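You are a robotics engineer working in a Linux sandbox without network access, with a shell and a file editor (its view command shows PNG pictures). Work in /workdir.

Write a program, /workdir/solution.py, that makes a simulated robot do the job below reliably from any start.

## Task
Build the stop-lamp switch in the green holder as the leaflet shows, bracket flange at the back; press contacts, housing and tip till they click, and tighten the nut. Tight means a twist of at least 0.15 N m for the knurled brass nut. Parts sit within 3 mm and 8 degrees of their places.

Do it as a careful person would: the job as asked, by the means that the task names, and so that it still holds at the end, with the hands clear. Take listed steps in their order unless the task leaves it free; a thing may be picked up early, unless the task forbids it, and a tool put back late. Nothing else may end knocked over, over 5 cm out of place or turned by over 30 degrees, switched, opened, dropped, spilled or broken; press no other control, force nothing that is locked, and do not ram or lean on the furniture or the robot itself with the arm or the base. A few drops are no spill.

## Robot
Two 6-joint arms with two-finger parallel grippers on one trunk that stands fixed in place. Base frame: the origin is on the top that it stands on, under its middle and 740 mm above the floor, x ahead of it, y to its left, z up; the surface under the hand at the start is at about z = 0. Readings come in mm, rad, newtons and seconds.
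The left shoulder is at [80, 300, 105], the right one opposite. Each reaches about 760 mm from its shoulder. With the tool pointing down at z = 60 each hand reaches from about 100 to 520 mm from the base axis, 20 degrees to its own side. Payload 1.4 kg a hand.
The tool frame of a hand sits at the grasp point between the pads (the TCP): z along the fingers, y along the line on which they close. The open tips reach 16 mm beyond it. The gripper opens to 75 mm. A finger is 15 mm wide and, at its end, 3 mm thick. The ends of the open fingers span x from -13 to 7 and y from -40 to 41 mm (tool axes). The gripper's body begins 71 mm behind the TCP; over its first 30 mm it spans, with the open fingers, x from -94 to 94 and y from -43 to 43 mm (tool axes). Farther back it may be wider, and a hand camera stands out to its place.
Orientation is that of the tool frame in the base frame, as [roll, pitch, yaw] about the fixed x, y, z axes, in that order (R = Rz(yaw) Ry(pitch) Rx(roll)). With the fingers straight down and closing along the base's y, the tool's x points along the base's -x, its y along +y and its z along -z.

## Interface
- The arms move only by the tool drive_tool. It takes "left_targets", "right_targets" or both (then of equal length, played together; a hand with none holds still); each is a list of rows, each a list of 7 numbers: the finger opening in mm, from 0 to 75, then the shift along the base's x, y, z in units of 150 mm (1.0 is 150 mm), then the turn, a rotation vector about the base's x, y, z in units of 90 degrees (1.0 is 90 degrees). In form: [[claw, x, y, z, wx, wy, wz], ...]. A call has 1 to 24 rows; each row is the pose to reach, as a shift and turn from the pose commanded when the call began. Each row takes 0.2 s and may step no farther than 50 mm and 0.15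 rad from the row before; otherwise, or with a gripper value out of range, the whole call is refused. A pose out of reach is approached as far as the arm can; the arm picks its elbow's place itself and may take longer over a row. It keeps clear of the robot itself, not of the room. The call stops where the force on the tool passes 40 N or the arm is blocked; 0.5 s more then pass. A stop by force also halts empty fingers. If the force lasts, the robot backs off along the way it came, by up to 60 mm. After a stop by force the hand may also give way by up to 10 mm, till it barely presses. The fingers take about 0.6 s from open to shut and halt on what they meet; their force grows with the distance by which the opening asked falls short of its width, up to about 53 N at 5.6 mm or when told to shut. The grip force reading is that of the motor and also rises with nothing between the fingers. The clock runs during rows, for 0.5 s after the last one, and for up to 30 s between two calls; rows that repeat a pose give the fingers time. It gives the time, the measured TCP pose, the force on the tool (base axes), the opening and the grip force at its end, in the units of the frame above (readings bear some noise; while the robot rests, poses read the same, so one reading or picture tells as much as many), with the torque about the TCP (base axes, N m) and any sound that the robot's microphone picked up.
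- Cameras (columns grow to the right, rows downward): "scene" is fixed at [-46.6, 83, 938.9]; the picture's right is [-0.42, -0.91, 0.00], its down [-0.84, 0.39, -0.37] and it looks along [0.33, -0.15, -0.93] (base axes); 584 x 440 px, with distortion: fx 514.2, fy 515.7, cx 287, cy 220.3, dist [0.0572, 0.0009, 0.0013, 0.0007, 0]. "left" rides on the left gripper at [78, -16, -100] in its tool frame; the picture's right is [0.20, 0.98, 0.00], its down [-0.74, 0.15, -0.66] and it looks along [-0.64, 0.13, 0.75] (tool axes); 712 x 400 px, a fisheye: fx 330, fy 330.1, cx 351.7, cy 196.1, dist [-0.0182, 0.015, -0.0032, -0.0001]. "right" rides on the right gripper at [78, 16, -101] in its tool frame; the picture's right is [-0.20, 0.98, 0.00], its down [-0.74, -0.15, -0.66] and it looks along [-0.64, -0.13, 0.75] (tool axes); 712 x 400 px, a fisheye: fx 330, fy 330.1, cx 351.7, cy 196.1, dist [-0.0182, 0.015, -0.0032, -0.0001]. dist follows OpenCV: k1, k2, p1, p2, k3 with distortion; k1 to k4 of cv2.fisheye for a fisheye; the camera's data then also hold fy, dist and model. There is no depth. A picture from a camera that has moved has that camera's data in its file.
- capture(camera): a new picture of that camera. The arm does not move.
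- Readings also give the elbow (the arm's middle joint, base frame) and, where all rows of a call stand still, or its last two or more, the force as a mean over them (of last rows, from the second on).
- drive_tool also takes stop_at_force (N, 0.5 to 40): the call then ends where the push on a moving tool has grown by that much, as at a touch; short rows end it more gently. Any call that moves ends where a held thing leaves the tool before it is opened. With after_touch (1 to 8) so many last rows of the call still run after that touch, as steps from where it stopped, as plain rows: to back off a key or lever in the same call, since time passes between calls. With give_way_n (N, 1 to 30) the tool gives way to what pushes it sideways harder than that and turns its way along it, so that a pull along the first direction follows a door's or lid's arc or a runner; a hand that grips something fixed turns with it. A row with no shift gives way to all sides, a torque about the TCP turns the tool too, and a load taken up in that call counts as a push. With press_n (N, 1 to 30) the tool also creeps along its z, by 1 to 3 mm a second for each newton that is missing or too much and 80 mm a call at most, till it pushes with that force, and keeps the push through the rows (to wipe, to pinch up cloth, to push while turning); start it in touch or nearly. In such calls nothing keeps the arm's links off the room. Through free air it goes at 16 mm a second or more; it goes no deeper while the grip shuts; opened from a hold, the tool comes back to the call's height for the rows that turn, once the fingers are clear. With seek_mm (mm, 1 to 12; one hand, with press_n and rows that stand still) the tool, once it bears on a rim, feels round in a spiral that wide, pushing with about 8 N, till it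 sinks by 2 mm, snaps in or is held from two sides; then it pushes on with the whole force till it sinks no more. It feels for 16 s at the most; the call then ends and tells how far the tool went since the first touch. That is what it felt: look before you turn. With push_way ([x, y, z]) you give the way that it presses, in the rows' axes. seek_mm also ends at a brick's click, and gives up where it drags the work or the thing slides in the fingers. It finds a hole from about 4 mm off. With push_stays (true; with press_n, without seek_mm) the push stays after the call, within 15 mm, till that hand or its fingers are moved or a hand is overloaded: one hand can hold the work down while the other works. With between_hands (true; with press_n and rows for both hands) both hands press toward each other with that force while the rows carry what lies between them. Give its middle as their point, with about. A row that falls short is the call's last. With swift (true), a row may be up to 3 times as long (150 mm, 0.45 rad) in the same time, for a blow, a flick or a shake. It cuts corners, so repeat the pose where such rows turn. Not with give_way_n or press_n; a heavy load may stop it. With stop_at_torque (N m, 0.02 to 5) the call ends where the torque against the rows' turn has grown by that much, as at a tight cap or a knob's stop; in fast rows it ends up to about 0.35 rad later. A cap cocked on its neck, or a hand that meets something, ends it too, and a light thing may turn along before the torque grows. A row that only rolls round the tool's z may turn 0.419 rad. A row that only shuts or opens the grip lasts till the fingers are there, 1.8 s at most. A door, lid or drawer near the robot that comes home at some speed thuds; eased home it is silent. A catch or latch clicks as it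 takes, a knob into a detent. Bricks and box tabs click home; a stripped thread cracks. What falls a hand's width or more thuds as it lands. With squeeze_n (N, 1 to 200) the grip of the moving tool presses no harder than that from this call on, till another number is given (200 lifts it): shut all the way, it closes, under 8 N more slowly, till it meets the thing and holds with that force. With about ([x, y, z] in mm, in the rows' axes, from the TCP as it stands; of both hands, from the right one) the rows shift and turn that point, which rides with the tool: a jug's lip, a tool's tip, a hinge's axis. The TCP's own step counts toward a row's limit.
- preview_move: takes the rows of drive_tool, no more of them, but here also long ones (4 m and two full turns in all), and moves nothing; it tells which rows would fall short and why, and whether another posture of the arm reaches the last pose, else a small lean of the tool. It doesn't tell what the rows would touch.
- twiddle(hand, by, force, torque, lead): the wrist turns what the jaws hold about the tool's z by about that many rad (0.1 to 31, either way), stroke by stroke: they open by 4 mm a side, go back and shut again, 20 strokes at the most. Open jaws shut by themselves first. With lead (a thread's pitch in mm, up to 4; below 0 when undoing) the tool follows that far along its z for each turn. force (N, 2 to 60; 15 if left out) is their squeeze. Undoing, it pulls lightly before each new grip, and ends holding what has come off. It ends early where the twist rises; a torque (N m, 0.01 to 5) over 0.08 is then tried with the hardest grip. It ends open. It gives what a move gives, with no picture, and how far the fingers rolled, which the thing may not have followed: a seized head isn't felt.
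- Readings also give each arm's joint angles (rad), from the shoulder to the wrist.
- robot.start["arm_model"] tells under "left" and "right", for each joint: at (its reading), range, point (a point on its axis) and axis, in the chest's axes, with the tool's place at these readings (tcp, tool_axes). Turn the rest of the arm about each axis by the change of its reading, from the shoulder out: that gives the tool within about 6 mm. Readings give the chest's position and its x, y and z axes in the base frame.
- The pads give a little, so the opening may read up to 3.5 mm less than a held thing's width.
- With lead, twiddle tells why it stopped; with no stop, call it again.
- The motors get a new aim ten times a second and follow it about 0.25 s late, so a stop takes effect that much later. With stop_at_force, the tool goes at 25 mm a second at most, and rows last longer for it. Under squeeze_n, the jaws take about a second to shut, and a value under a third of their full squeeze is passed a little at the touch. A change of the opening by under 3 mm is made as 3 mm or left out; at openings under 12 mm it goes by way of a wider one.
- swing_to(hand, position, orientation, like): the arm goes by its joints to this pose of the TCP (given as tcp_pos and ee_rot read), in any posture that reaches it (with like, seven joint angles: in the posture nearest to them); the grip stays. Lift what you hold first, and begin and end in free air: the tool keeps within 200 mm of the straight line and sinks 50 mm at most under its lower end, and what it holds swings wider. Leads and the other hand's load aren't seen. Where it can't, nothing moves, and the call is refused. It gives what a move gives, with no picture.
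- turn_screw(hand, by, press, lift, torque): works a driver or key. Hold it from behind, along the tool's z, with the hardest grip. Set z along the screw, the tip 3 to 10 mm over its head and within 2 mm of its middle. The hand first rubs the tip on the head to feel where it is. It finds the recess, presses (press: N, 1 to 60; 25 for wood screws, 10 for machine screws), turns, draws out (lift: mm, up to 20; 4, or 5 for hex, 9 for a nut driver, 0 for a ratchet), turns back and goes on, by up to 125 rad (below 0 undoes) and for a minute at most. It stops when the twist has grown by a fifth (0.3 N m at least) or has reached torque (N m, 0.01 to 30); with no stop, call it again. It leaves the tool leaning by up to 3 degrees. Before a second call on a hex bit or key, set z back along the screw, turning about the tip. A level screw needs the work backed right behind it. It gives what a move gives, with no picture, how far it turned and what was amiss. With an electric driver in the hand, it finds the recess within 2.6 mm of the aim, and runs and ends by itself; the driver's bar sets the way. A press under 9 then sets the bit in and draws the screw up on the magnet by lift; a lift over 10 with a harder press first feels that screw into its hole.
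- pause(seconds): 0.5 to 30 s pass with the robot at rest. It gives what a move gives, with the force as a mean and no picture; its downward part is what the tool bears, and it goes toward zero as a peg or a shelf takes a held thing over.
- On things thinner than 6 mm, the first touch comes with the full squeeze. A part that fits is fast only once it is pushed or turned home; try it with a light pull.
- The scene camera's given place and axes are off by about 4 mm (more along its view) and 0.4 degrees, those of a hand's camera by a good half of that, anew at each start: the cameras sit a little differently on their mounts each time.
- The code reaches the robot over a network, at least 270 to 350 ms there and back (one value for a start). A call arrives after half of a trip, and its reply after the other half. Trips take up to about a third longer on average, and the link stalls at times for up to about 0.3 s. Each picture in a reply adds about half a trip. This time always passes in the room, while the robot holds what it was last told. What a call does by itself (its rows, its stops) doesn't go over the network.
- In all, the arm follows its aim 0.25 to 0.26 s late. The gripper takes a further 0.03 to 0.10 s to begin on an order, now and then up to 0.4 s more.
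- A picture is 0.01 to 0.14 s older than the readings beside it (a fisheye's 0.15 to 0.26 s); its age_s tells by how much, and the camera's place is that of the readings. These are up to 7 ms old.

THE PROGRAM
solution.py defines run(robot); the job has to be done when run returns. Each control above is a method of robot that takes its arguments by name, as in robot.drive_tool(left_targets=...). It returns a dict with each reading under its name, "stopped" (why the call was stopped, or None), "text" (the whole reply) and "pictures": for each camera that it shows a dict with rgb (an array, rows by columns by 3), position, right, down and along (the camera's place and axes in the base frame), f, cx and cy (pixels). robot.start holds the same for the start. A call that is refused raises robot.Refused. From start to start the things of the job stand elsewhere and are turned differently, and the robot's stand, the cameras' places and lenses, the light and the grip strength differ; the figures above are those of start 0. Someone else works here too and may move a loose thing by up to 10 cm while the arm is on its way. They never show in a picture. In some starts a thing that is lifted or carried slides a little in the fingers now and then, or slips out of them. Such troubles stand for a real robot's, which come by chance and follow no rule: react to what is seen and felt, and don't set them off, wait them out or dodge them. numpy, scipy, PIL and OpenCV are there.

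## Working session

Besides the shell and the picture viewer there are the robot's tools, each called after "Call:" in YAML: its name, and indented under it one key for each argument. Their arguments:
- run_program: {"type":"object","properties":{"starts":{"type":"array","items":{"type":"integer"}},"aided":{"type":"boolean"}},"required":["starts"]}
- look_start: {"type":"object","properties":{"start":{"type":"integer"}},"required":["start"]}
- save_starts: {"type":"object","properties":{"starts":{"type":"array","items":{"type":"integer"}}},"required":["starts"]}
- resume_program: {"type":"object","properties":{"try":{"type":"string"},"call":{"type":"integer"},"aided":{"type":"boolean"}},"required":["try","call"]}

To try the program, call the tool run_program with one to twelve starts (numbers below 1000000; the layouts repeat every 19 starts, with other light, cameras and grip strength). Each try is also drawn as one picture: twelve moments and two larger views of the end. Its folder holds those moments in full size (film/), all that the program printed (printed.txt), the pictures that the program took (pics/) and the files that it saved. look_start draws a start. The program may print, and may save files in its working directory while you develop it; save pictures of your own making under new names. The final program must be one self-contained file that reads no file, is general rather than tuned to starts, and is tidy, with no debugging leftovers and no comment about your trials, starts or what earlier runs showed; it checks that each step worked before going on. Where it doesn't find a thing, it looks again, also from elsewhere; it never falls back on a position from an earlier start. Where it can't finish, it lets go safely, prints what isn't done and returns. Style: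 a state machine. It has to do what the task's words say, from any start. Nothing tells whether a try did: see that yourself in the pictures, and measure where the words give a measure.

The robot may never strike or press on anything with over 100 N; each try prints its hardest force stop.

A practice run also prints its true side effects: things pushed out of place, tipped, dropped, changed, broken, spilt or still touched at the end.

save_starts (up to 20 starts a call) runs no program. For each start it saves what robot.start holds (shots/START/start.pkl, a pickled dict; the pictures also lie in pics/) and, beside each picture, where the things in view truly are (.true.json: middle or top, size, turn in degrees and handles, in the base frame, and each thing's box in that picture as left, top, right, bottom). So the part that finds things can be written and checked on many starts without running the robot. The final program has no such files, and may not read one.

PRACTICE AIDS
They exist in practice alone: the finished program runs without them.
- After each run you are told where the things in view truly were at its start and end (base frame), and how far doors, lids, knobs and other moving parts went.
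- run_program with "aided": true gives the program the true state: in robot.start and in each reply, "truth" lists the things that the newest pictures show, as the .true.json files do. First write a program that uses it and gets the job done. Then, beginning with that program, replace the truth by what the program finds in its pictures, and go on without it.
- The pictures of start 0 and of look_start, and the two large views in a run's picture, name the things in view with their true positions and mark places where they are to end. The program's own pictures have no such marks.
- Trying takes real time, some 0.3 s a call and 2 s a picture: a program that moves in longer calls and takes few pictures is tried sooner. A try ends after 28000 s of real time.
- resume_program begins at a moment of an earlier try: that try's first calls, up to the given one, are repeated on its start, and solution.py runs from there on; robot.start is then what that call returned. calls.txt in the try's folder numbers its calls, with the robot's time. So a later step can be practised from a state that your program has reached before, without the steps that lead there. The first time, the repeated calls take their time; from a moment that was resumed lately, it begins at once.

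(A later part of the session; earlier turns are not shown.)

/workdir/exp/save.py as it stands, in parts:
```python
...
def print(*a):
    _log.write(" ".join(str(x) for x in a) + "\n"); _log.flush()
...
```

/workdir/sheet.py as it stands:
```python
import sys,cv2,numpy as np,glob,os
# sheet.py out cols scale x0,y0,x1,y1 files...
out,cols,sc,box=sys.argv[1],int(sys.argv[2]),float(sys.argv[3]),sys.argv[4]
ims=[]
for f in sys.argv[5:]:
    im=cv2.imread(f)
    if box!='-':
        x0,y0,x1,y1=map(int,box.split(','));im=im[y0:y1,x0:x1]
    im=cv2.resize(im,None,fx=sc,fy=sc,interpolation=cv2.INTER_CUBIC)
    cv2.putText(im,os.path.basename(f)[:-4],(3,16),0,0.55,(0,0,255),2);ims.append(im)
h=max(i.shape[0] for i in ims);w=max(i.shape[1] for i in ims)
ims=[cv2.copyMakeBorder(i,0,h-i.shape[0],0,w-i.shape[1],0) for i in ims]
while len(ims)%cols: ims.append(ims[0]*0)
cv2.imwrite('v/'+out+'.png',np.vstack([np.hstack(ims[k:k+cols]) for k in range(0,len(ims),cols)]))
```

```bash
cd /workdir && sed -n '421,$p' src/i_job.py
```

```text
        if arm.side in bench.held and self.gripping(arm):
            if self.withdraw(arm):
                self.jams += 1
                self.goal = self.goal if self.jams < 2 else None
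                return self.carry
            if self.hold.site.final and self.rise() < 2:
                return self.release
        if arm.side in bench.held:
            self.forget_part(carry(self.part(), self.step.kind.centre))
            del bench.held[arm.side]
        arm.set_grip(max(arm.grip, arm.opening + 5, self.hold.opening if self.hold else 0))
        self.withdraw(arm)
        if self.threaded:
            return self.reach_nut
        self.forget_part()
        return self.audit

    def audit(self):
        """Looks at the holder: the part may be in it, and loose parts that have left it go back on the list."""
        views = self.look_at_holder()
        if self.hold and self.in_place(self.step, views, least=0.42, sure=self.clicked):
            return self.reach_nut if self.step.name == "nut" else self.tick_off
        while self.done and views and self.step.name not in self.bench.things:
            step = STEPS[len(self.done) - 1]
            if step.push or step.name == "nut" or self.in_place(step, views):
                break
            self.todo.insert(0, step)
            self.done.pop()
        return self.find

    def give_up(self):
        """Lets go of what a hand still holds."""
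        if self.hold and self.hold.arm.side in self.bench.held:
            self.withdraw(self.hold.arm)
            self.let_fall()
        return self.park

    def park(self):
        """Takes both hands away."""
        bench = self.bench
        for arm in (bench.left, bench.right):
            if self.surveyed:
                self.withdraw(arm)
                bench.go(arm, bench.parking(arm))
        return None

    # ------------------------------------------------------------------------ looking

    def map_floor(self, views):
        bench = self.bench
        for view in views:
            bench.floor.carve(view)
        for thing in bench.things.values():
            bench.floor.explain(*thing)
        bench.floor.update(bench.holder[0, 3] + 50)

    def forget_part(self, point=None, step=None):
        """Drops the known pose of a step's part, but keeps in mind where to look for it."""
        step = step or self.step
        if step.name in self.bench.things:
            self.leads[step.name][:1] = [carry(self.bench.things.pop(step.name)[1], step.kind.centre)]
        if point is not None:
            self.leads[step.name][:1] = [point]

    def review(self, view):
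        """Follows or forgets the parts on the table, near the missing one, that have left their places."""
        bench = self.bench
        for step, lead in itertools.product(self.todo[1:], self.leads[self.step.name][:1]):
            if step.name not in bench.things:
                continue
            kind, place = step.kind, bench.things[step.name][1]
            centre = carry(place, kind.centre)
            if norm(centre - lead) > 80 or bench.support(centre) > 1 or view_merit(view, kind, centre) < 0.8:
                continue
            if Finder(bench, view, kind, step.name, centre, 3).refind(place)[0] < 0.25:
                self.forget_part(step=step)
                for score, place in locate(bench, [view], kind, step.name, kind.rests)[:1]:
                    if score > 0.6:
                        bench.put(step.name, kind.shape, place)
                note("review", step.name, step.name in bench.things and show_pose(bench, place))  # dev

    def sight(self, arm):
        """The pose of the step's part in a new picture; it has to lie about where it lay.

        Its height is known better than the hand's, so a difference in height goes to the hand.
        Which way round it lies is settled by the marks in all the pictures of it.
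        """
        bench, step, kind = self.bench, self.step, self.step.kind
        view, old = bench.look(arm), bench.things[step.name][1]
        register(bench, view)
        centre = carry(old, kind.centre)
        finder = Finder(bench, view, kind, step.name, centre, 8)
        remote = min(norm(centre - place[:3, 3]) for _, place in bench.fixtures()) if view.registered else np.inf
        slack, found = [2, 2, np.clip(0.009 * remote, 0.4, 1.4)], []
        for start in [old] + [old @ double for double in kind.doubles]:
            firmness = stiffness(slack, kind.play(start, 0.012), pivot=centre - start[:3, 3])
            place = hunt([view], kind, start, firmness, finder.others).pose
            found.append((finder.marked(place) if kind.doubles else 0, place))
        marks, place = found[0]
        rival_marks, rival = max(found[1:] or found, key=lambda f: f[0])
        self.conviction = min(20, self.conviction + marks - rival_marks)
        if self.conviction < 0:
            place, self.conviction = rival, FIRST_CONVICTION - self.conviction
        score, moved = finder.score(place), carry(place, kind.centre) - centre
        note("sight", round(score, 2), [round(f[0]) for f in found] * bool(kind.doubles), view.registered, show(gap(place, old)))  # dev
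        snap(self, [view], [(step.kind.shape, place)])  # dev
        if score < np.interp(norm(moved), (2, 4.5), (0.28, 0.45)):
            raise Trouble("it isn't where it was")
        arm.correct(-moved[2] * Z)
        bench.put(step.name, kind.shape, shifted(place, -moved[2] * Z))
        return bench.things[step.name][1]

    def gripping(self, arm):
        return arm.opening > max(1.0, 0.3 * self.hold.grip.width)

    def grip(self):
        """The grip that the hand has, as last measured."""
        return Grip(inverse(self.bench.held[self.hold.arm.side][1]), self.hold.grip.width)

    def weigh(self, arm, views):
        """Measures how the part sits in the fingers."""
        bench, step = self.bench, self.step
        if not self.gripping(arm):
            raise Trouble("it has left the fingers")
        tool, place = arm.tool, arm.tool @ bench.held[arm.side][1]
        pivot, others = carry(tool, (TIP - 3) * Z) - place[:3, 3], bench.near(place[:3, 3], 150)
        fits, roll = [], 0.12 if step.kind.shape.sheets else 0.045
        for slack in (0.7 * len(views), 3, 5):
            firmness = stiffness([slack, 0.6, slack], [roll, 0.05 * slack, roll], tool[:3, :3], pivot)
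            fits.append(hunt(views, step.kind, place, firmness, others))
            fit = fits[-1]; note("weigh", len(views), round(fit.agreement, 2), round(fit.colour, 2), fit.count, show(gap(inverse(tool) @ fit.pose, inverse(tool) @ place)), arm.opening)  # dev
            if fits[-1].agreement > 0.55:
                break
        most = max(1, *(fit.count for fit in fits))
        fit = max(fits, key=lambda fit: fit.agreement * (fit.count / most) ** 0.3 - 0.06 * fits.index(fit))
        snap(self, views, [(step.kind.shape, fit.pose)])  # dev
        if fit.agreement > 0.3:
            bench.held[arm.side] = (step.kind.shape, inverse(tool) @ fit.pose)

    def watch(self):
        """Pictures of the holder from the right hand and, if it is there, from the left."""
        bench, views = self.bench, []
        for arm in (bench.right, bench.left)[:1 + self.watching]:
            view = bench.look(arm)
            if register(bench, view, ("holder",)) or arm is bench.right:
                views.append(view)
        return views

    def observe(self):
        """Measures the held part and the parts that it has to meet."""
        bench, step = self.bench, self.step
        views = self.watch()
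        for name in sorted({step.host} | {gate[1] for gate in step.gates}):
            if name != "holder":
                shape, place = bench.things[name]
                others = bench.near(place[:3, 3], 90, (name,)) + bench.loads()
                fit = fit_thing(views, shape, place, stiffness([0.4, 0.4, 0.2], 0.01), others, NARROW)
                note("host", name, round(fit.agreement, 2), fit.count, show(gap(fit.pose, place)))  # dev
                bench.put(name, shape, fit.pose)
        self.weigh(bench.right, views)

    def look_at_holder(self):
        self.watching = False
        return list(look_round(self.bench, carry(self.bench.holder, 35 * Z), 190, int(self.tries)))

    def in_place(self, step, views, sure=False, least=0.3):
        """Measures a part at its seat; whether it sits there. It stays known if it shows just above."""
        bench, seat = self.bench, self.seat(step)
        firmness = stiffness([1, 1, 2.5], [0.05, 0.05, 0.05 if step.kind.fold else 0.002])
        self.forget_part(step=step)
        for rise in (0, 6):
            fit = hunt(views, step.kind, shifted(seat, rise * Z), firmness, bench.near(seat[:3, 3], 60, (step.name,)))
            note("check", step.name, round(fit.agreement, 2), round(fit.colour, 2), fit.count, show(gap(fit.pose, seat)), show_pose(bench, fit.pose))  # dev
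            snap(self, views, [(step.kind.shape, fit.pose)])  # dev
            off = np.abs(gap(fit.pose, seat))
            near = norm(off[:2]) < 2.5 and off[2] < (1.5 if step.push else 3) and off[3:].max() < 9 * DEG
            sits = near and fit.agreement > 0.35 and fit.colour > least
            if sits or sure or (fit.agreement > 0.55 and fit.colour > 0.45):
                bench.put(step.name, step.kind.shape, seat if sure and not sits else fit.pose)
                return sits or sure
        return False

    # ------------------------------------------------------------------------ where the part belongs

    def seat(self, step=None):
        """The pose in which a step's part belongs, on its host as that stands."""
        things, step = self.bench.things, step or self.step
        frame = things["housing" if "housing" in self.done else "base" if self.done else "holder"][1]
        yaw = heading(self.bench.holder[:3, 0])
        yaw += wrap(heading(frame[:3, 0]) - yaw, np.pi)
        return pose(self.point_of(step.host, step.seat), turn(Z * (yaw + step.yaw)))

    def point_of(self, name, point):
        return carry(self.bench.things[name][1], point)

    def gates(self):
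        """For each gate, how far above the seat the part meets it, and the part's pose there."""
        seat, result = self.seat(), []
        for height, name, point in self.step.gates:
            place = pose(self.point_of(name, point) - height * Z, seat[:3, :3])
            result.append((place[2, 3] - seat[2, 3], place @ self.hold.twin))
        return result

    def seat_site(self):
        step, seat = self.step, self.seat()
        rise = self.point_of(*step.gates[0][1:])[2] - seat[2, 3]
        return Site(step.name, step.kind, seat, rise + 9, step.drop, final=True, lean_cost=3 if step.push else 1.5)

    # ------------------------------------------------------------------------ the nut

    def nut_tool(self, angle):
        """The tool's pose on the nut, an angle into a stroke."""
        place, arm = self.bench.things["nut"][1], self.bench.right
        yaw = heading(place[:3, 3] - arm.base) + STROKE / 2 - angle
        return pose(place[:3, 3] + (TIP + 2.5) * Z, turn(Z * yaw) @ FINGERS_DOWN)

    def grip_nut(self, squeeze):
        arm = self.bench.right
        arm.glide(self.nut_tool(-0.04), 0.7)
        arm.settle(self.nut_tool(0), 1.3)
        arm.set_grip(0, squeeze_n=squeeze)

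    def nut_height(self):
        """Measures how high the nut stands on the housing."""
        bench, kind = self.bench, self.step.kind
        views, old = self.watch(), bench.things["nut"][1]
        fit = hunt(views, kind, old, stiffness([0.3, 0.3, 1.2], [0.02, 0.02, 0.002]), bench.near(old[:3, 3], 60, ("nut",)))
        height = carry(inverse(bench.things["housing"][1]), fit.pose[:3, 3])[2]
        snap(self, views, [(kind.shape, fit.pose)])  # dev
        bench.put("nut", kind.shape, pose(self.point_of("housing", height * Z), old[:3, :3]))
        return height

    # ------------------------------------------------------------------------ moving

    def part(self):
        arm = self.hold.arm
        return arm.tool @ self.bench.held[arm.side][1]

    def approach(self, arm, tool, lift):
        """Goes through free air to a posture well above a pose of the tool."""
        goal = self.bench.over(arm, shifted(tool, lift * Z))
        if goal is None or not self.bench.go(arm, goal):
            raise Trouble("the way there is blocked")

    def withdraw(self, arm, least=0):
        """Lifts the hand straight up, clear of what stands round it; False if what it holds is stuck."""
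        bench = self.bench
        ends = carry(arm.tool, FINGER_ENDS)
        if arm.side in bench.held:
            shape, seat = bench.held[arm.side]
            ends = np.vstack([ends, carry(arm.tool @ seat, shape.skin(3))])
        tops = [carry(place, np.vstack(shape.corners))[:, 2].max()
                for shape, place in bench.near(ends.mean(axis=0), 25, ("mast",))]
        rise = max(least, max([bench.ceiling] + tops) + 12 - ends[:, 2].min())
        top = shifted(arm.tool, rise * Z)
        if arm.side in bench.held and bench.distance(ends) < 1.5 and not arm.draw(min(rise, 14)):
            return False
        arm.glide(top)
        return True

    def dip(self, tool):
        """Comes down to a pose once more; gives the miss."""
        self.hold.arm.settle(shifted(tool, 4 * Z), 1.5)
        return self.hold.arm.settle(tool)

    def headroom(self, tool):
        """How high the open fingers are above what the part lies on."""
        ends = np.vstack([carry(tool @ place, FINGER.corners[0]) for place in finger_places(self.hold.opening)])
        return ends[:, 2].min() - self.bench.support(carry(self.hold.place, self.step.kind.centre))

    def feel_ground(self, lowest):
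        """Learns how far the part truly is from the camera by a touch on what it lies on."""
        arm = self.hold.arm
        if not arm.lower(lowest, TIP * Z, min(5, arm.tool[2, 3] - lowest[2, 3] - 2), -7, 1.2, slack=3.2):
            ray = carry(self.hold.place, self.step.kind.centre) - carry(arm.tool, arm.mount[:3, 3])
            note("ground", self.headroom(arm.tool), arm.force)  # dev
            if -3 < self.headroom(arm.tool) < 6.5:
                aside = ray[:2] * -ray[2] / (ray[2] ** 2 + 0.15 * ray[:2] @ ray[:2])
                arm.correct(np.r_[aside, -1] * (self.headroom(arm.tool) + 0.2))

    def rise(self):
        """How far the held part is above its seat."""
        return self.part()[2, 3] - self.seat()[2, 3]

    def move_part(self, place, trust=0.6):
        arm = self.hold.arm
        arm.glide(place @ inverse(self.bench.held[arm.side][1]), trust)
        moved(place, self.part(), arm.force)  # dev

    def sink(self, place, first, last, stride, trust=0.0):
        """Lowers the part from one height above a pose to another; False where something holds it up."""
        arm = self.hold.arm
        seat = self.bench.held[arm.side][1]
        return arm.lower(place @ inverse(seat), seat[:3, 3], first, last, stride, trust)

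    def wriggle(self, place):
        """Stirs a stuck part under a light push; the pose above which it slipped on down, or None."""
        height, swing = self.part()[2, 3] - place[2, 3], 0.25 / self.step.kind.shape.high[:2].max()
        for index, share in enumerate((1, 2, 0, -1, -2, 0)):
            stirred = nudged(place, np.r_[0.7 * np.cos(2.1 * index), 0.7 * np.sin(2.1 * index), 0, 0, 0, share * swing])
            self.move_part(shifted(stirred, (height - 2.4) * Z), 0.0)
            if self.part()[2, 3] - place[2, 3] < height - 1.3:
                return stirred
        return None

    def let_go(self, place):
        bench, arm = self.bench, self.hold.arm
        arm.set_grip(self.hold.opening)
        del bench.held[arm.side]
        bench.put(self.step.name, self.step.kind.shape, place)
        self.withdraw(arm, 15)


def run(robot):
    Job(robot).run()
```

```bash
cd /workdir && grep -n "nut" runs/034_start80/log.txt | head -5; ./lr 034_start80 930 1175 200 | head -150; ls runs/034_start80/snap | tail -60 | tr '\n' ' '
```

```text
25:[66] locate nut 11 [(np.float64(0.73), '<31.8 -73.1 0.0 t0 y-0>'), (np.float64(0.71), '<31.8 -73.1 0.0 t0 y-0>'), (0.12, '<112.2 -367.6 0.0 t0 y-0>')]
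497:[868] == find nut t=1605 cpu=219 mem=285
513:[884] == insert nut t=1634 cpu=222 mem=285
527:[915] check nut 0.63 0.86 250 (-1.1 0.6 0.5 | -1.2 -0.3 -0.0) <-0.4 0.3 69.8 t1 y-0>
537:[984] == tighten nut t=1842 cpu=227 mem=285
[935] stroke 41.4 0.03
[942] stroke 40.75 0.05
[949] stroke 40.3 0.05
[956] stroke 40.01 0.07
[963] stroke 39.56 0.07
[970] stroke 38.93 0.05
[977] stroke 39.01 0.07
[984] stroke 38.18 0.11
[984] == tighten nut t=1842 cpu=227 mem=285
[989] tighten 2 0.05 [0.] (-0.3 -0.1 0.5 | 0.2 0.0 0.7)
[990] tighten 4 0.05 [0.] (-0.1 -0.1 0.6 | 0.3 0.0 0.6)
[991] tighten 6 0.05 [0.01] (-0.3 -0.0 0.4 | 0.3 0.0 0.6)
[992] tighten 8 0.05 [0.01] (0.1 -0.4 0.6 | 0.3 0.3 0.6)
[993] tighten 10 0.05 [-0.01] (-0.0 0.2 0.3 | 0.1 0.2 0.8)
[994] tighten 12 0.05 [0.04] (-0.2 0.2 0.4 | 0.2 0.1 0.6)
[995] tighten 14 0.05 [0.] (-0.2 0.3 0.4 | 0.3 0.1 0.7)
[996] tighten 16 0.05 [0.01] (-0.1 -0.2 0.3 | 0.4 0.1 0.7)
[997] tighten 18 0.05 [-0.01] (-0.1 -0.1 0.3 | 0.4 0.1 0.6)
[998] tighten 20 0.05 [0.01] (-0.4 0.2 0.3 | 0.1 -0.0 0.7)
[999] tighten 22 0.05 [-0.03] (-0.2 0.0 0.3 | 0.4 0.0 0.6)
[1000] tighten 24 0.05 [-0.03] (0.1 0.1 0.1 | 0.3 0.4 0.5)
[1001] tighten 26 0.05 [0.01] (-0.1 0.5 0.3 | 0.0 0.2 0.8)
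[1002] tighten 28 0.05 [0.05] (0.1 0.1 0.2 | 0.2 0.2 0.8)
[1003] tighten 30 0.05 [0.01] (-0.0 0.1 0.4 | 0.4 0.2 1.1)
[1004] tighten 32 0.05 [0.01] (0.1 -0.2 0.3 | 0.4 0.1 0.9)
[1005] tighten 34 0.05 [0.01] (-0.1 -0.0 0.3 | 0.4 0.1 0.8)
[1006] tighten 36 0.05 [0.06] (0.0 0.1 0.4 | 0.4 0.2 0.9)
[1007] tighten 38 0.05 [0.] (-0.1 0.1 0.2 | 0.2 0.1 0.9)
[1008] tighten 40 0.05 [0.01] (-0.3 -0.1 0.2 | 0.3 0.2 0.8)
[1009] tighten 42 0.05 [0.01] (-0.2 -0.1 0.1 | 0.4 0.1 1.0)
[1010] tighten 44 0.05 [0.05] (0.1 0.3 0.3 | 0.4 0.1 1.0)
[1011] tighten 46 0.05 [0.03] (0.3 0.0 0.1 | 0.4 0.1 0.9)
[1012] tighten 48 0.05 [0.01] (0.2 0.3 0.1 | 0.4 0.1 0.7)
[1013] tighten 50 0.05 [0.] (0.5 -0.2 0.1 | 0.5 0.1 0.6)
[1014] tighten 52 0.05 [0.01] (0.2 -0.1 0.1 | 0.4 0.1 0.7)
[1015] tighten 54 0.05 [0.] (0.1 -0.3 0.2 | 0.6 0.1 0.9)
[1016] tighten 56 0.05 [0.02] (-0.1 -0.0 -0.1 | 0.4 0.1 1.0)
[1017] tighten 58 0.05 [0.02] (-0.1 -0.0 -0.1 | 0.4 0.1 0.9)
[1018] tighten 60 0.05 [0.05] (0.1 -0.3 -0.3 | 0.5 0.2 0.7)
[1019] tighten 62 0.05 [0.03] (-0.3 -0.1 0.6 | 0.3 0.0 1.0)
[1020] tighten 64 0.05 [0.04] (-0.0 -0.4 0.6 | 0.4 0.2 0.9)
[1021] tighten 66 0.05 [0.02] (-0.0 -0.1 0.7 | 0.5 0.2 0.8)
[1022] tighten 68 0.05 [0.02] (0.5 -0.2 0.1 | 0.4 0.1 1.0)
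[1023] tighten 70 0.05 [0.02] (0.6 -0.0 0.1 | 0.5 0.2 0.8)
[1024] tighten 72 0.05 [0.08] (0.6 -0.2 0.1 | 0.5 0.2 1.1)
[1025] tighten 74 0.05 [0.05] (0.8 -0.1 0.1 | 0.5 0.3 1.0)
[1026] tighten 76 0.05 [0.08] (0.6 -0.3 0.1 | 0.5 0.2 0.9)
[1027] tighten 78 0.05 [0.06] (0.8 -0.3 0.3 | 0.4 0.1 0.9)
[1028] tighten 80 0.05 [0.05] (0.7 -0.2 0.3 | 0.4 0.2 0.8)
[1029] tighten 82 0.05 [0.07] (0.5 -0.2 0.2 | 0.5 0.1 0.9)
[1030] tighten 84 0.05 [0.05] (0.6 0.0 0.3 | 0.4 0.2 1.0)
[1031] tighten 86 0.05 [0.07] (0.8 -0.1 -0.0 | 0.4 0.1 0.9)
[1032] tighten 88 0.05 [0.07] (0.9 -0.3 0.4 | 0.4 -0.0 0.9)
[1033] tighten 90 0.05 [0.04] (1.0 -0.1 0.6 | 0.4 0.1 0.7)
[1034] tighten 92 0.05 [0.05] (0.6 -0.2 0.0 | 0.3 0.1 0.9)
[1035] tighten 94 0.05 [0.04] (0.4 -0.7 -0.2 | 0.5 -0.0 0.7)
[1036] tighten 96 0.05 [0.04] (0.8 -0.6 -0.2 | 0.4 0.0 1.0)
[1037] tighten 98 0.05 [0.08] (0.7 -0.3 -0.2 | 0.4 0.2 0.9)
[1038] tighten 100 0.05 [0.03] (0.5 -0.6 -0.1 | 0.5 0.1 0.8)
[1039] tighten 102 0.05 [0.06] (0.5 -0.7 -0.2 | 0.5 -0.1 0.8)
[1040] tighten 104 0.05 [0.04] (0.4 -0.3 0.0 | 0.3 0.1 0.9)
[1041] tighten 106 0.05 [0.01] (0.3 -0.7 -0.2 | 0.4 -0.1 0.9)
[1042] tighten 108 0.05 [0.08] (0.2 -0.1 -0.0 | 0.3 -0.1 0.8)
[1049] stroke 37.33 0.09
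[1049] == tighten nut t=1937 cpu=228 mem=285
[1054] tighten 2 0.060000000000000005 [-0.06] (-0.6 -1.0 -0.2 | -0.3 0.3 0.5)
[1055] tighten 4 0.060000000000000005 [-0.] (-0.4 -1.3 -0.4 | -0.0 0.2 0.4)
[1056] tighten 6 0.060000000000000005 [0.01] (-0.6 -0.7 -0.1 | -0.2 0.2 0.6)
[1057] tighten 8 0.060000000000000005 [-0.03] (-0.5 -1.2 -0.4 | -0.1 0.1 0.5)
[1058] tighten 10 0.060000000000000005 [0.02] (-0.3 -1.4 -0.2 | 0.0 0.2 0.6)
[1059] tighten 12 0.060000000000000005 [0.03] (-1.2 -0.7 -0.2 | -0.0 0.0 0.9)
[1060] tighten 14 0.060000000000000005 [-0.] (-0.6 -0.9 -0.1 | -0.1 0.3 0.7)
[1061] tighten 16 0.060000000000000005 [-0.01] (-1.1 -0.7 0.1 | 0.1 0.2 0.7)
[1062] tighten 18 0.060000000000000005 [0.02] (-0.4 -0.7 0.0 | -0.1 0.3 0.9)
[1063] tighten 20 0.060000000000000005 [-0.04] (-0.7 -1.0 0.1 | 0.0 0.3 0.7)
[1064] tighten 22 0.060000000000000005 [0.01] (-0.7 -0.8 -0.2 | 0.0 0.1 0.8)
[1065] tighten 24 0.060000000000000005 [-0.01] (-0.4 -0.3 0.1 | -0.2 0.5 0.6)
[1066] tighten 26 0.060000000000000005 [-0.02] (-0.5 -0.5 -0.5 | -0.0 0.4 0.5)
[1067] tighten 28 0.060000000000000005 [-0.01] (-0.5 -0.2 -0.4 | -0.1 0.3 0.7)
[1068] tighten 30 0.060000000000000005 [0.02] (-0.5 -0.4 -0.0 | 0.1 0.2 0.7)
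[1069] tighten 32 0.060000000000000005 [0.02] (-0.5 0.1 -0.1 | -0.2 0.4 0.7)
[1070] tighten 34 0.060000000000000005 [-0.02] (-0.6 -0.6 -0.5 | 0.0 0.5 0.8)
[1071] tighten 36 0.060000000000000005 [0.03] (-0.8 -0.4 -0.3 | 0.0 0.3 0.8)
[1072] tighten 38 0.060000000000000005 [0.01] (-0.7 -0.1 -0.4 | 0.1 0.3 0.8)
[1073] tighten 40 0.060000000000000005 [-0.01] (-0.6 -0.5 -0.5 | 0.0 0.2 0.6)
[1074] tighten 42 0.060000000000000005 [-0.] (-0.6 -0.1 -0.3 | -0.2 0.5 0.8)
[1075] tighten 44 0.060000000000000005 [-0.] (-0.2 -0.1 -0.1 | 0.0 0.5 0.7)
[1076] tighten 46 0.060000000000000005 [0.02] (-0.4 0.0 -0.1 | 0.0 0.4 0.9)
[1077] tighten 48 0.060000000000000005 [0.01] (-0.5 -0.1 -0.1 | 0.0 0.4 0.7)
[1078] tighten 50 0.060000000000000005 [0.01] (-0.3 -0.2 -0.1 | 0.1 0.3 0.7)
[1079] tighten 52 0.060000000000000005 [-0.02] (-0.8 0.0 -0.2 | 0.0 0.3 0.9)
[1080] tighten 54 0.060000000000000005 [0.02] (-0.7 -0.2 -0.2 | 0.0 0.3 0.9)
[1081] tighten 56 0.060000000000000005 [0.03] (-0.7 -0.2 -0.2 | 0.1 0.3 0.8)
[1082] tighten 58 0.060000000000000005 [0.02] (-0.7 -0.1 -0.2 | 0.1 0.3 0.8)
[1083] tighten 60 0.060000000000000005 [0.05] (-0.5 -0.5 -0.2 | 0.2 0.4 0.8)
[1084] tighten 62 0.060000000000000005 [0.02] (-0.8 -0.3 -0.1 | 0.2 0.4 0.6)
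[1085] tighten 64 0.060000000000000005 [0.03] (-0.6 -0.0 -0.2 | 0.2 0.3 0.8)
[1086] tighten 66 0.060000000000000005 [0.05] (-0.9 -0.5 -0.1 | 0.2 0.3 0.6)
[1087] tighten 68 0.060000000000000005 [0.03] (-0.3 -0.4 -0.6 | 0.4 0.4 0.7)
[1088] tighten 70 0.060000000000000005 [-0.02] (-0.3 -0.0 -0.4 | 0.3 0.3 0.8)
[1089] tighten 72 0.060000000000000005 [0.02] (-0.5 0.1 -0.3 | 0.2 0.2 0.8)
[1090] tighten 74 0.060000000000000005 [0.03] (-0.1 0.2 -0.4 | 0.5 0.4 1.0)
[1091] tighten 76 0.060000000000000005 [-0.01] (-0.2 0.3 -0.4 | 0.2 0.3 0.9)
[1092] tighten 78 0.060000000000000005 [-0.] (-0.0 -0.3 -0.4 | 0.5 0.5 0.5)
[1093] tighten 80 0.060000000000000005 [0.03] (0.1 0.1 -0.5 | 0.4 0.4 0.9)
[1094] tighten 82 0.060000000000000005 [0.04] (-0.6 0.2 -0.7 | 0.3 0.3 0.8)
[1095] tighten 84 0.060000000000000005 [0.01] (-0.1 -0.1 -0.5 | 0.6 0.5 0.9)
[1096] tighten 86 0.060000000000000005 [0.03] (-0.3 0.0 -0.6 | 0.4 0.5 0.8)
[1097] tighten 88 0.060000000000000005 [0.04] (-0.2 0.1 -0.5 | 0.4 0.3 0.7)
[1098] tighten 90 0.060000000000000005 [0.04] (-0.2 0.4 -0.4 | 0.3 0.3 1.1)
[1099] tighten 92 0.060000000000000005 [0.01] (-0.3 0.2 -0.5 | 0.5 0.5 0.9)
[1100] tighten 94 0.060000000000000005 [0.06] (0.1 0.4 -0.5 | 0.3 0.4 0.9)
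[1101] tighten 96 0.060000000000000005 [0.03] (0.1 -0.0 -0.3 | 0.6 0.3 0.7)
[1102] tighten 98 0.060000000000000005 [0.03] (0.1 0.4 -0.2 | 0.4 0.4 0.9)
[1103] tighten 100 0.060000000000000005 [-0.03] (0.2 0.1 -0.3 | 0.2 0.4 0.6)
[1104] tighten 102 0.060000000000000005 [-0.03] (-0.1 -0.0 -0.1 | 0.4 0.3 0.7)
[1105] tighten 104 0.060000000000000005 [0.05] (-0.1 0.3 0.0 | 0.3 0.3 1.1)
[1106] tighten 106 0.060000000000000005 [0.03] (-0.2 0.4 0.1 | 0.5 0.4 0.9)
[1107] tighten 108 0.060000000000000005 [0.04] (0.2 0.1 0.0 | 0.4 0.4 1.0)
[1116] stroke 36.38 0.16
[1116] == tighten nut t=2034 cpu=229 mem=285
[1122] tighten 2 0.07 [-0.1] (-0.5 -5.9 2.0 | -1.3 0.1 0.6)
[1123] tighten 4 0.07 [-0.01] (-1.2 -6.2 1.7 | -1.2 0.3 1.0)
[1124] tighten 6 0.07 [0.05] (-1.5 -5.9 1.9 | -1.4 0.6 1.4)
[1125] tighten 8 0.07 [0.13] (-2.1 -5.6 1.9 | -1.4 0.6 1.9)
[1126] tighten 10 0.07 [0.21] (-1.7 -5.6 1.9 | -1.2 0.9 2.3)
[1131] tighten 12 0.07 [0.3  0.25 0.29 0.31 0.27] (-1.7 -5.5 2.3 | -1.2 1.0 2.6)
[1134] == find tip t=2064 cpu=229 mem=285
[1134] way 0.4 2722 3 {right <57.4 87.2 0.0 t0 y75> c0.4 lean0 cl75 w13 o22 d0.0 tip[ 0.  -0.8  3. ]} {right <0.7 0.5 81.4 t0 y15> c0.0 lean0 cl15 w13 o18 d0.0 tip[ 0.  -0.8  3. ]}
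[1136] sight 0.84 [0, -9] True (-0.3 0.0 -0.1 | -0.1 -0.2 -0.0)
[1138] sight 0.8 [0, -7] True (0.1 -0.0 -0.0 | 0.0 -0.0 0.0)
[1142] sight 0.79 [0, -8] True (0.1 0.0 -0.0 | -0.0 -0.0 0.0)
[1154] shut 12.0 13.2 35.5
[1156] weigh 1 0.79 1.0 39 (1.1 -0.1 0.7 | -0.3 0.4 -0.0) 12.0
[1156] carry {right <0.7 0.5 81.4 t0 y15> c0.0 lean0 cl15 w13 o18 d0.0 tip[ 0.  -0.8  3. ]}
[1161] host plunger 0.05 30 (-0.1 -0.0 0.0 | 0.0 -0.1 -0.0)
[1161] weigh 1 0.79 1.0 39 (0.1 0.1 0.1 | -0.4 0.8 0.0) 12.0
[1162] == insert tip t=2114 cpu=232 mem=285
[1165] host plunger 0.05 12 (-0.0 -0.0 0.0 | 0.0 -0.0 -0.0)
[1165] weigh 1 0.82 1.0 37 (0.0 0.0 0.1 | -0.5 0.2 -0.0) 12.0
0872_nut_take.jpg 0872_nut_take.pkl 0874_nut_take.jpg 0874_nut_take.pkl 0880_nut_grasp.jpg 0880_nut_grasp.pkl 0883_nut_align.jpg 0883_nut_align.pkl 0887_nut_insert.jpg 0887_nut_insert.pkl 0900_nut_insert.jpg 0900_nut_insert.pkl 0915_nut_check.jpg 0915_nut_check.pkl 0919_nut_reach_nut.jpg 0919_nut_reach_nut.pkl 0928_nut_run_down.jpg 0928_nut_run_down.pkl 0935_nut_run_down.jpg 0935_nut_run_down.pkl 0942_nut_run_down.jpg 0942_nut_run_down.pkl 0949_nut_run_down.jpg 0949_nut_run_down.pkl 0956_nut_run_down.jpg 0956_nut_run_down.pkl 0963_nut_run_down.jpg 0963_nut_run_down.pkl 0970_nut_run_down.jpg 0970_nut_run_down.pkl 0977_nut_run_down.jpg 0977_nut_run_down.pkl 0984_nut_run_down.jpg 0984_nut_run_down.pkl 1049_nut_run_down.jpg 1049_nut_run_down.pkl 1116_nut_run_down.jpg 1116_nut_run_down.pkl 1134_nut_tighten.jpg 1134_nut_tighten.pkl 1136_tip_take.jpg 1136_tip_take.pkl 1138_tip_take.jpg 1138_tip_take.pkl 1142_tip_take.jpg 1142_tip_take.pkl 1156_tip_grasp.jpg 1156_tip_grasp.pkl 1161_tip_align.jpg 1161_tip_align.pkl 1165_tip_insert.jpg 1165_tip_insert.pkl 1188_tip_check.jpg 1188_tip_check.pkl 1193_tip_check.jpg 1193_tip_check.pkl 1200_tip_audit.jpg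 1200_tip_audit.pkl 1291_tip_audit.jpg 1291_tip_audit.pkl 
```

```bash
cd /workdir && ./lr 034_start80 880 936 200 | head -40; S=runs/034_start80/snap; python3 sheet.py a 3 1.0 - $S/0915_nut_check.jpg $S/0928_nut_run_down.jpg $S/0977_nut_run_down.jpg $S/0984_nut_run_down.jpg $S/1049_nut_run_down.jpg $S/1116_nut_run_down.jpg $S/1134_nut_tighten.jpg $S/1161_tip_align.jpg; python3 -c "
from PIL import Image; print(Image.open('/workdir/v/a.png').size)"
```

```text
[880] weigh 1 0.64 0.68 97 (0.1 -0.0 0.4 | 0.4 -0.6 0.0) 22.9
[880] carry {right <-0.1 -0.1 69.3 t0 y15> c0.0 lean0 cl15 w24 o29 d0.0 tip[ 0.  -0.8  1.5]}
[883] host housing 0.62 347 (0.6 0.4 0.1 | 0.5 -0.0 -0.1)
[883] host plunger 0.14 57 (0.2 0.2 -0.0 | -0.2 0.3 0.0)
[883] weigh 2 0.56 0.85 191 (0.9 0.1 -1.1 | 0.2 1.1 0.0) 22.9
[884] == insert nut t=1634 cpu=222 mem=285
[887] host housing 0.72 309 (0.1 0.2 -0.0 | 0.3 0.0 -0.0)
[887] host plunger 1.0 18 (0.2 0.2 -0.0 | -0.2 0.2 0.0)
[887] weigh 2 0.59 0.87 191 (-0.1 -0.1 0.2 | 0.4 -0.1 -0.0) 22.9
[900] host housing 0.63 286 (0.0 0.0 -0.0 | 0.1 0.0 0.1)
[900] host plunger 0.0 0 (0.0 0.0 0.0 | 0.0 0.0 0.0)
[900] weigh 2 0.69 0.87 189 (-0.5 -0.1 0.7 | 0.6 -0.1 -0.0) 22.9
[911] sunk to (-1.7 0.2 -1.4 | -0.1 0.4 0.4)
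[915] check nut 0.63 0.86 250 (-1.1 0.6 0.5 | -1.2 -0.3 -0.0) <-0.4 0.3 69.8 t1 y-0>
[928] stroke 42.04 0.02
[935] stroke 41.4 0.03
(1800, 1800)
```

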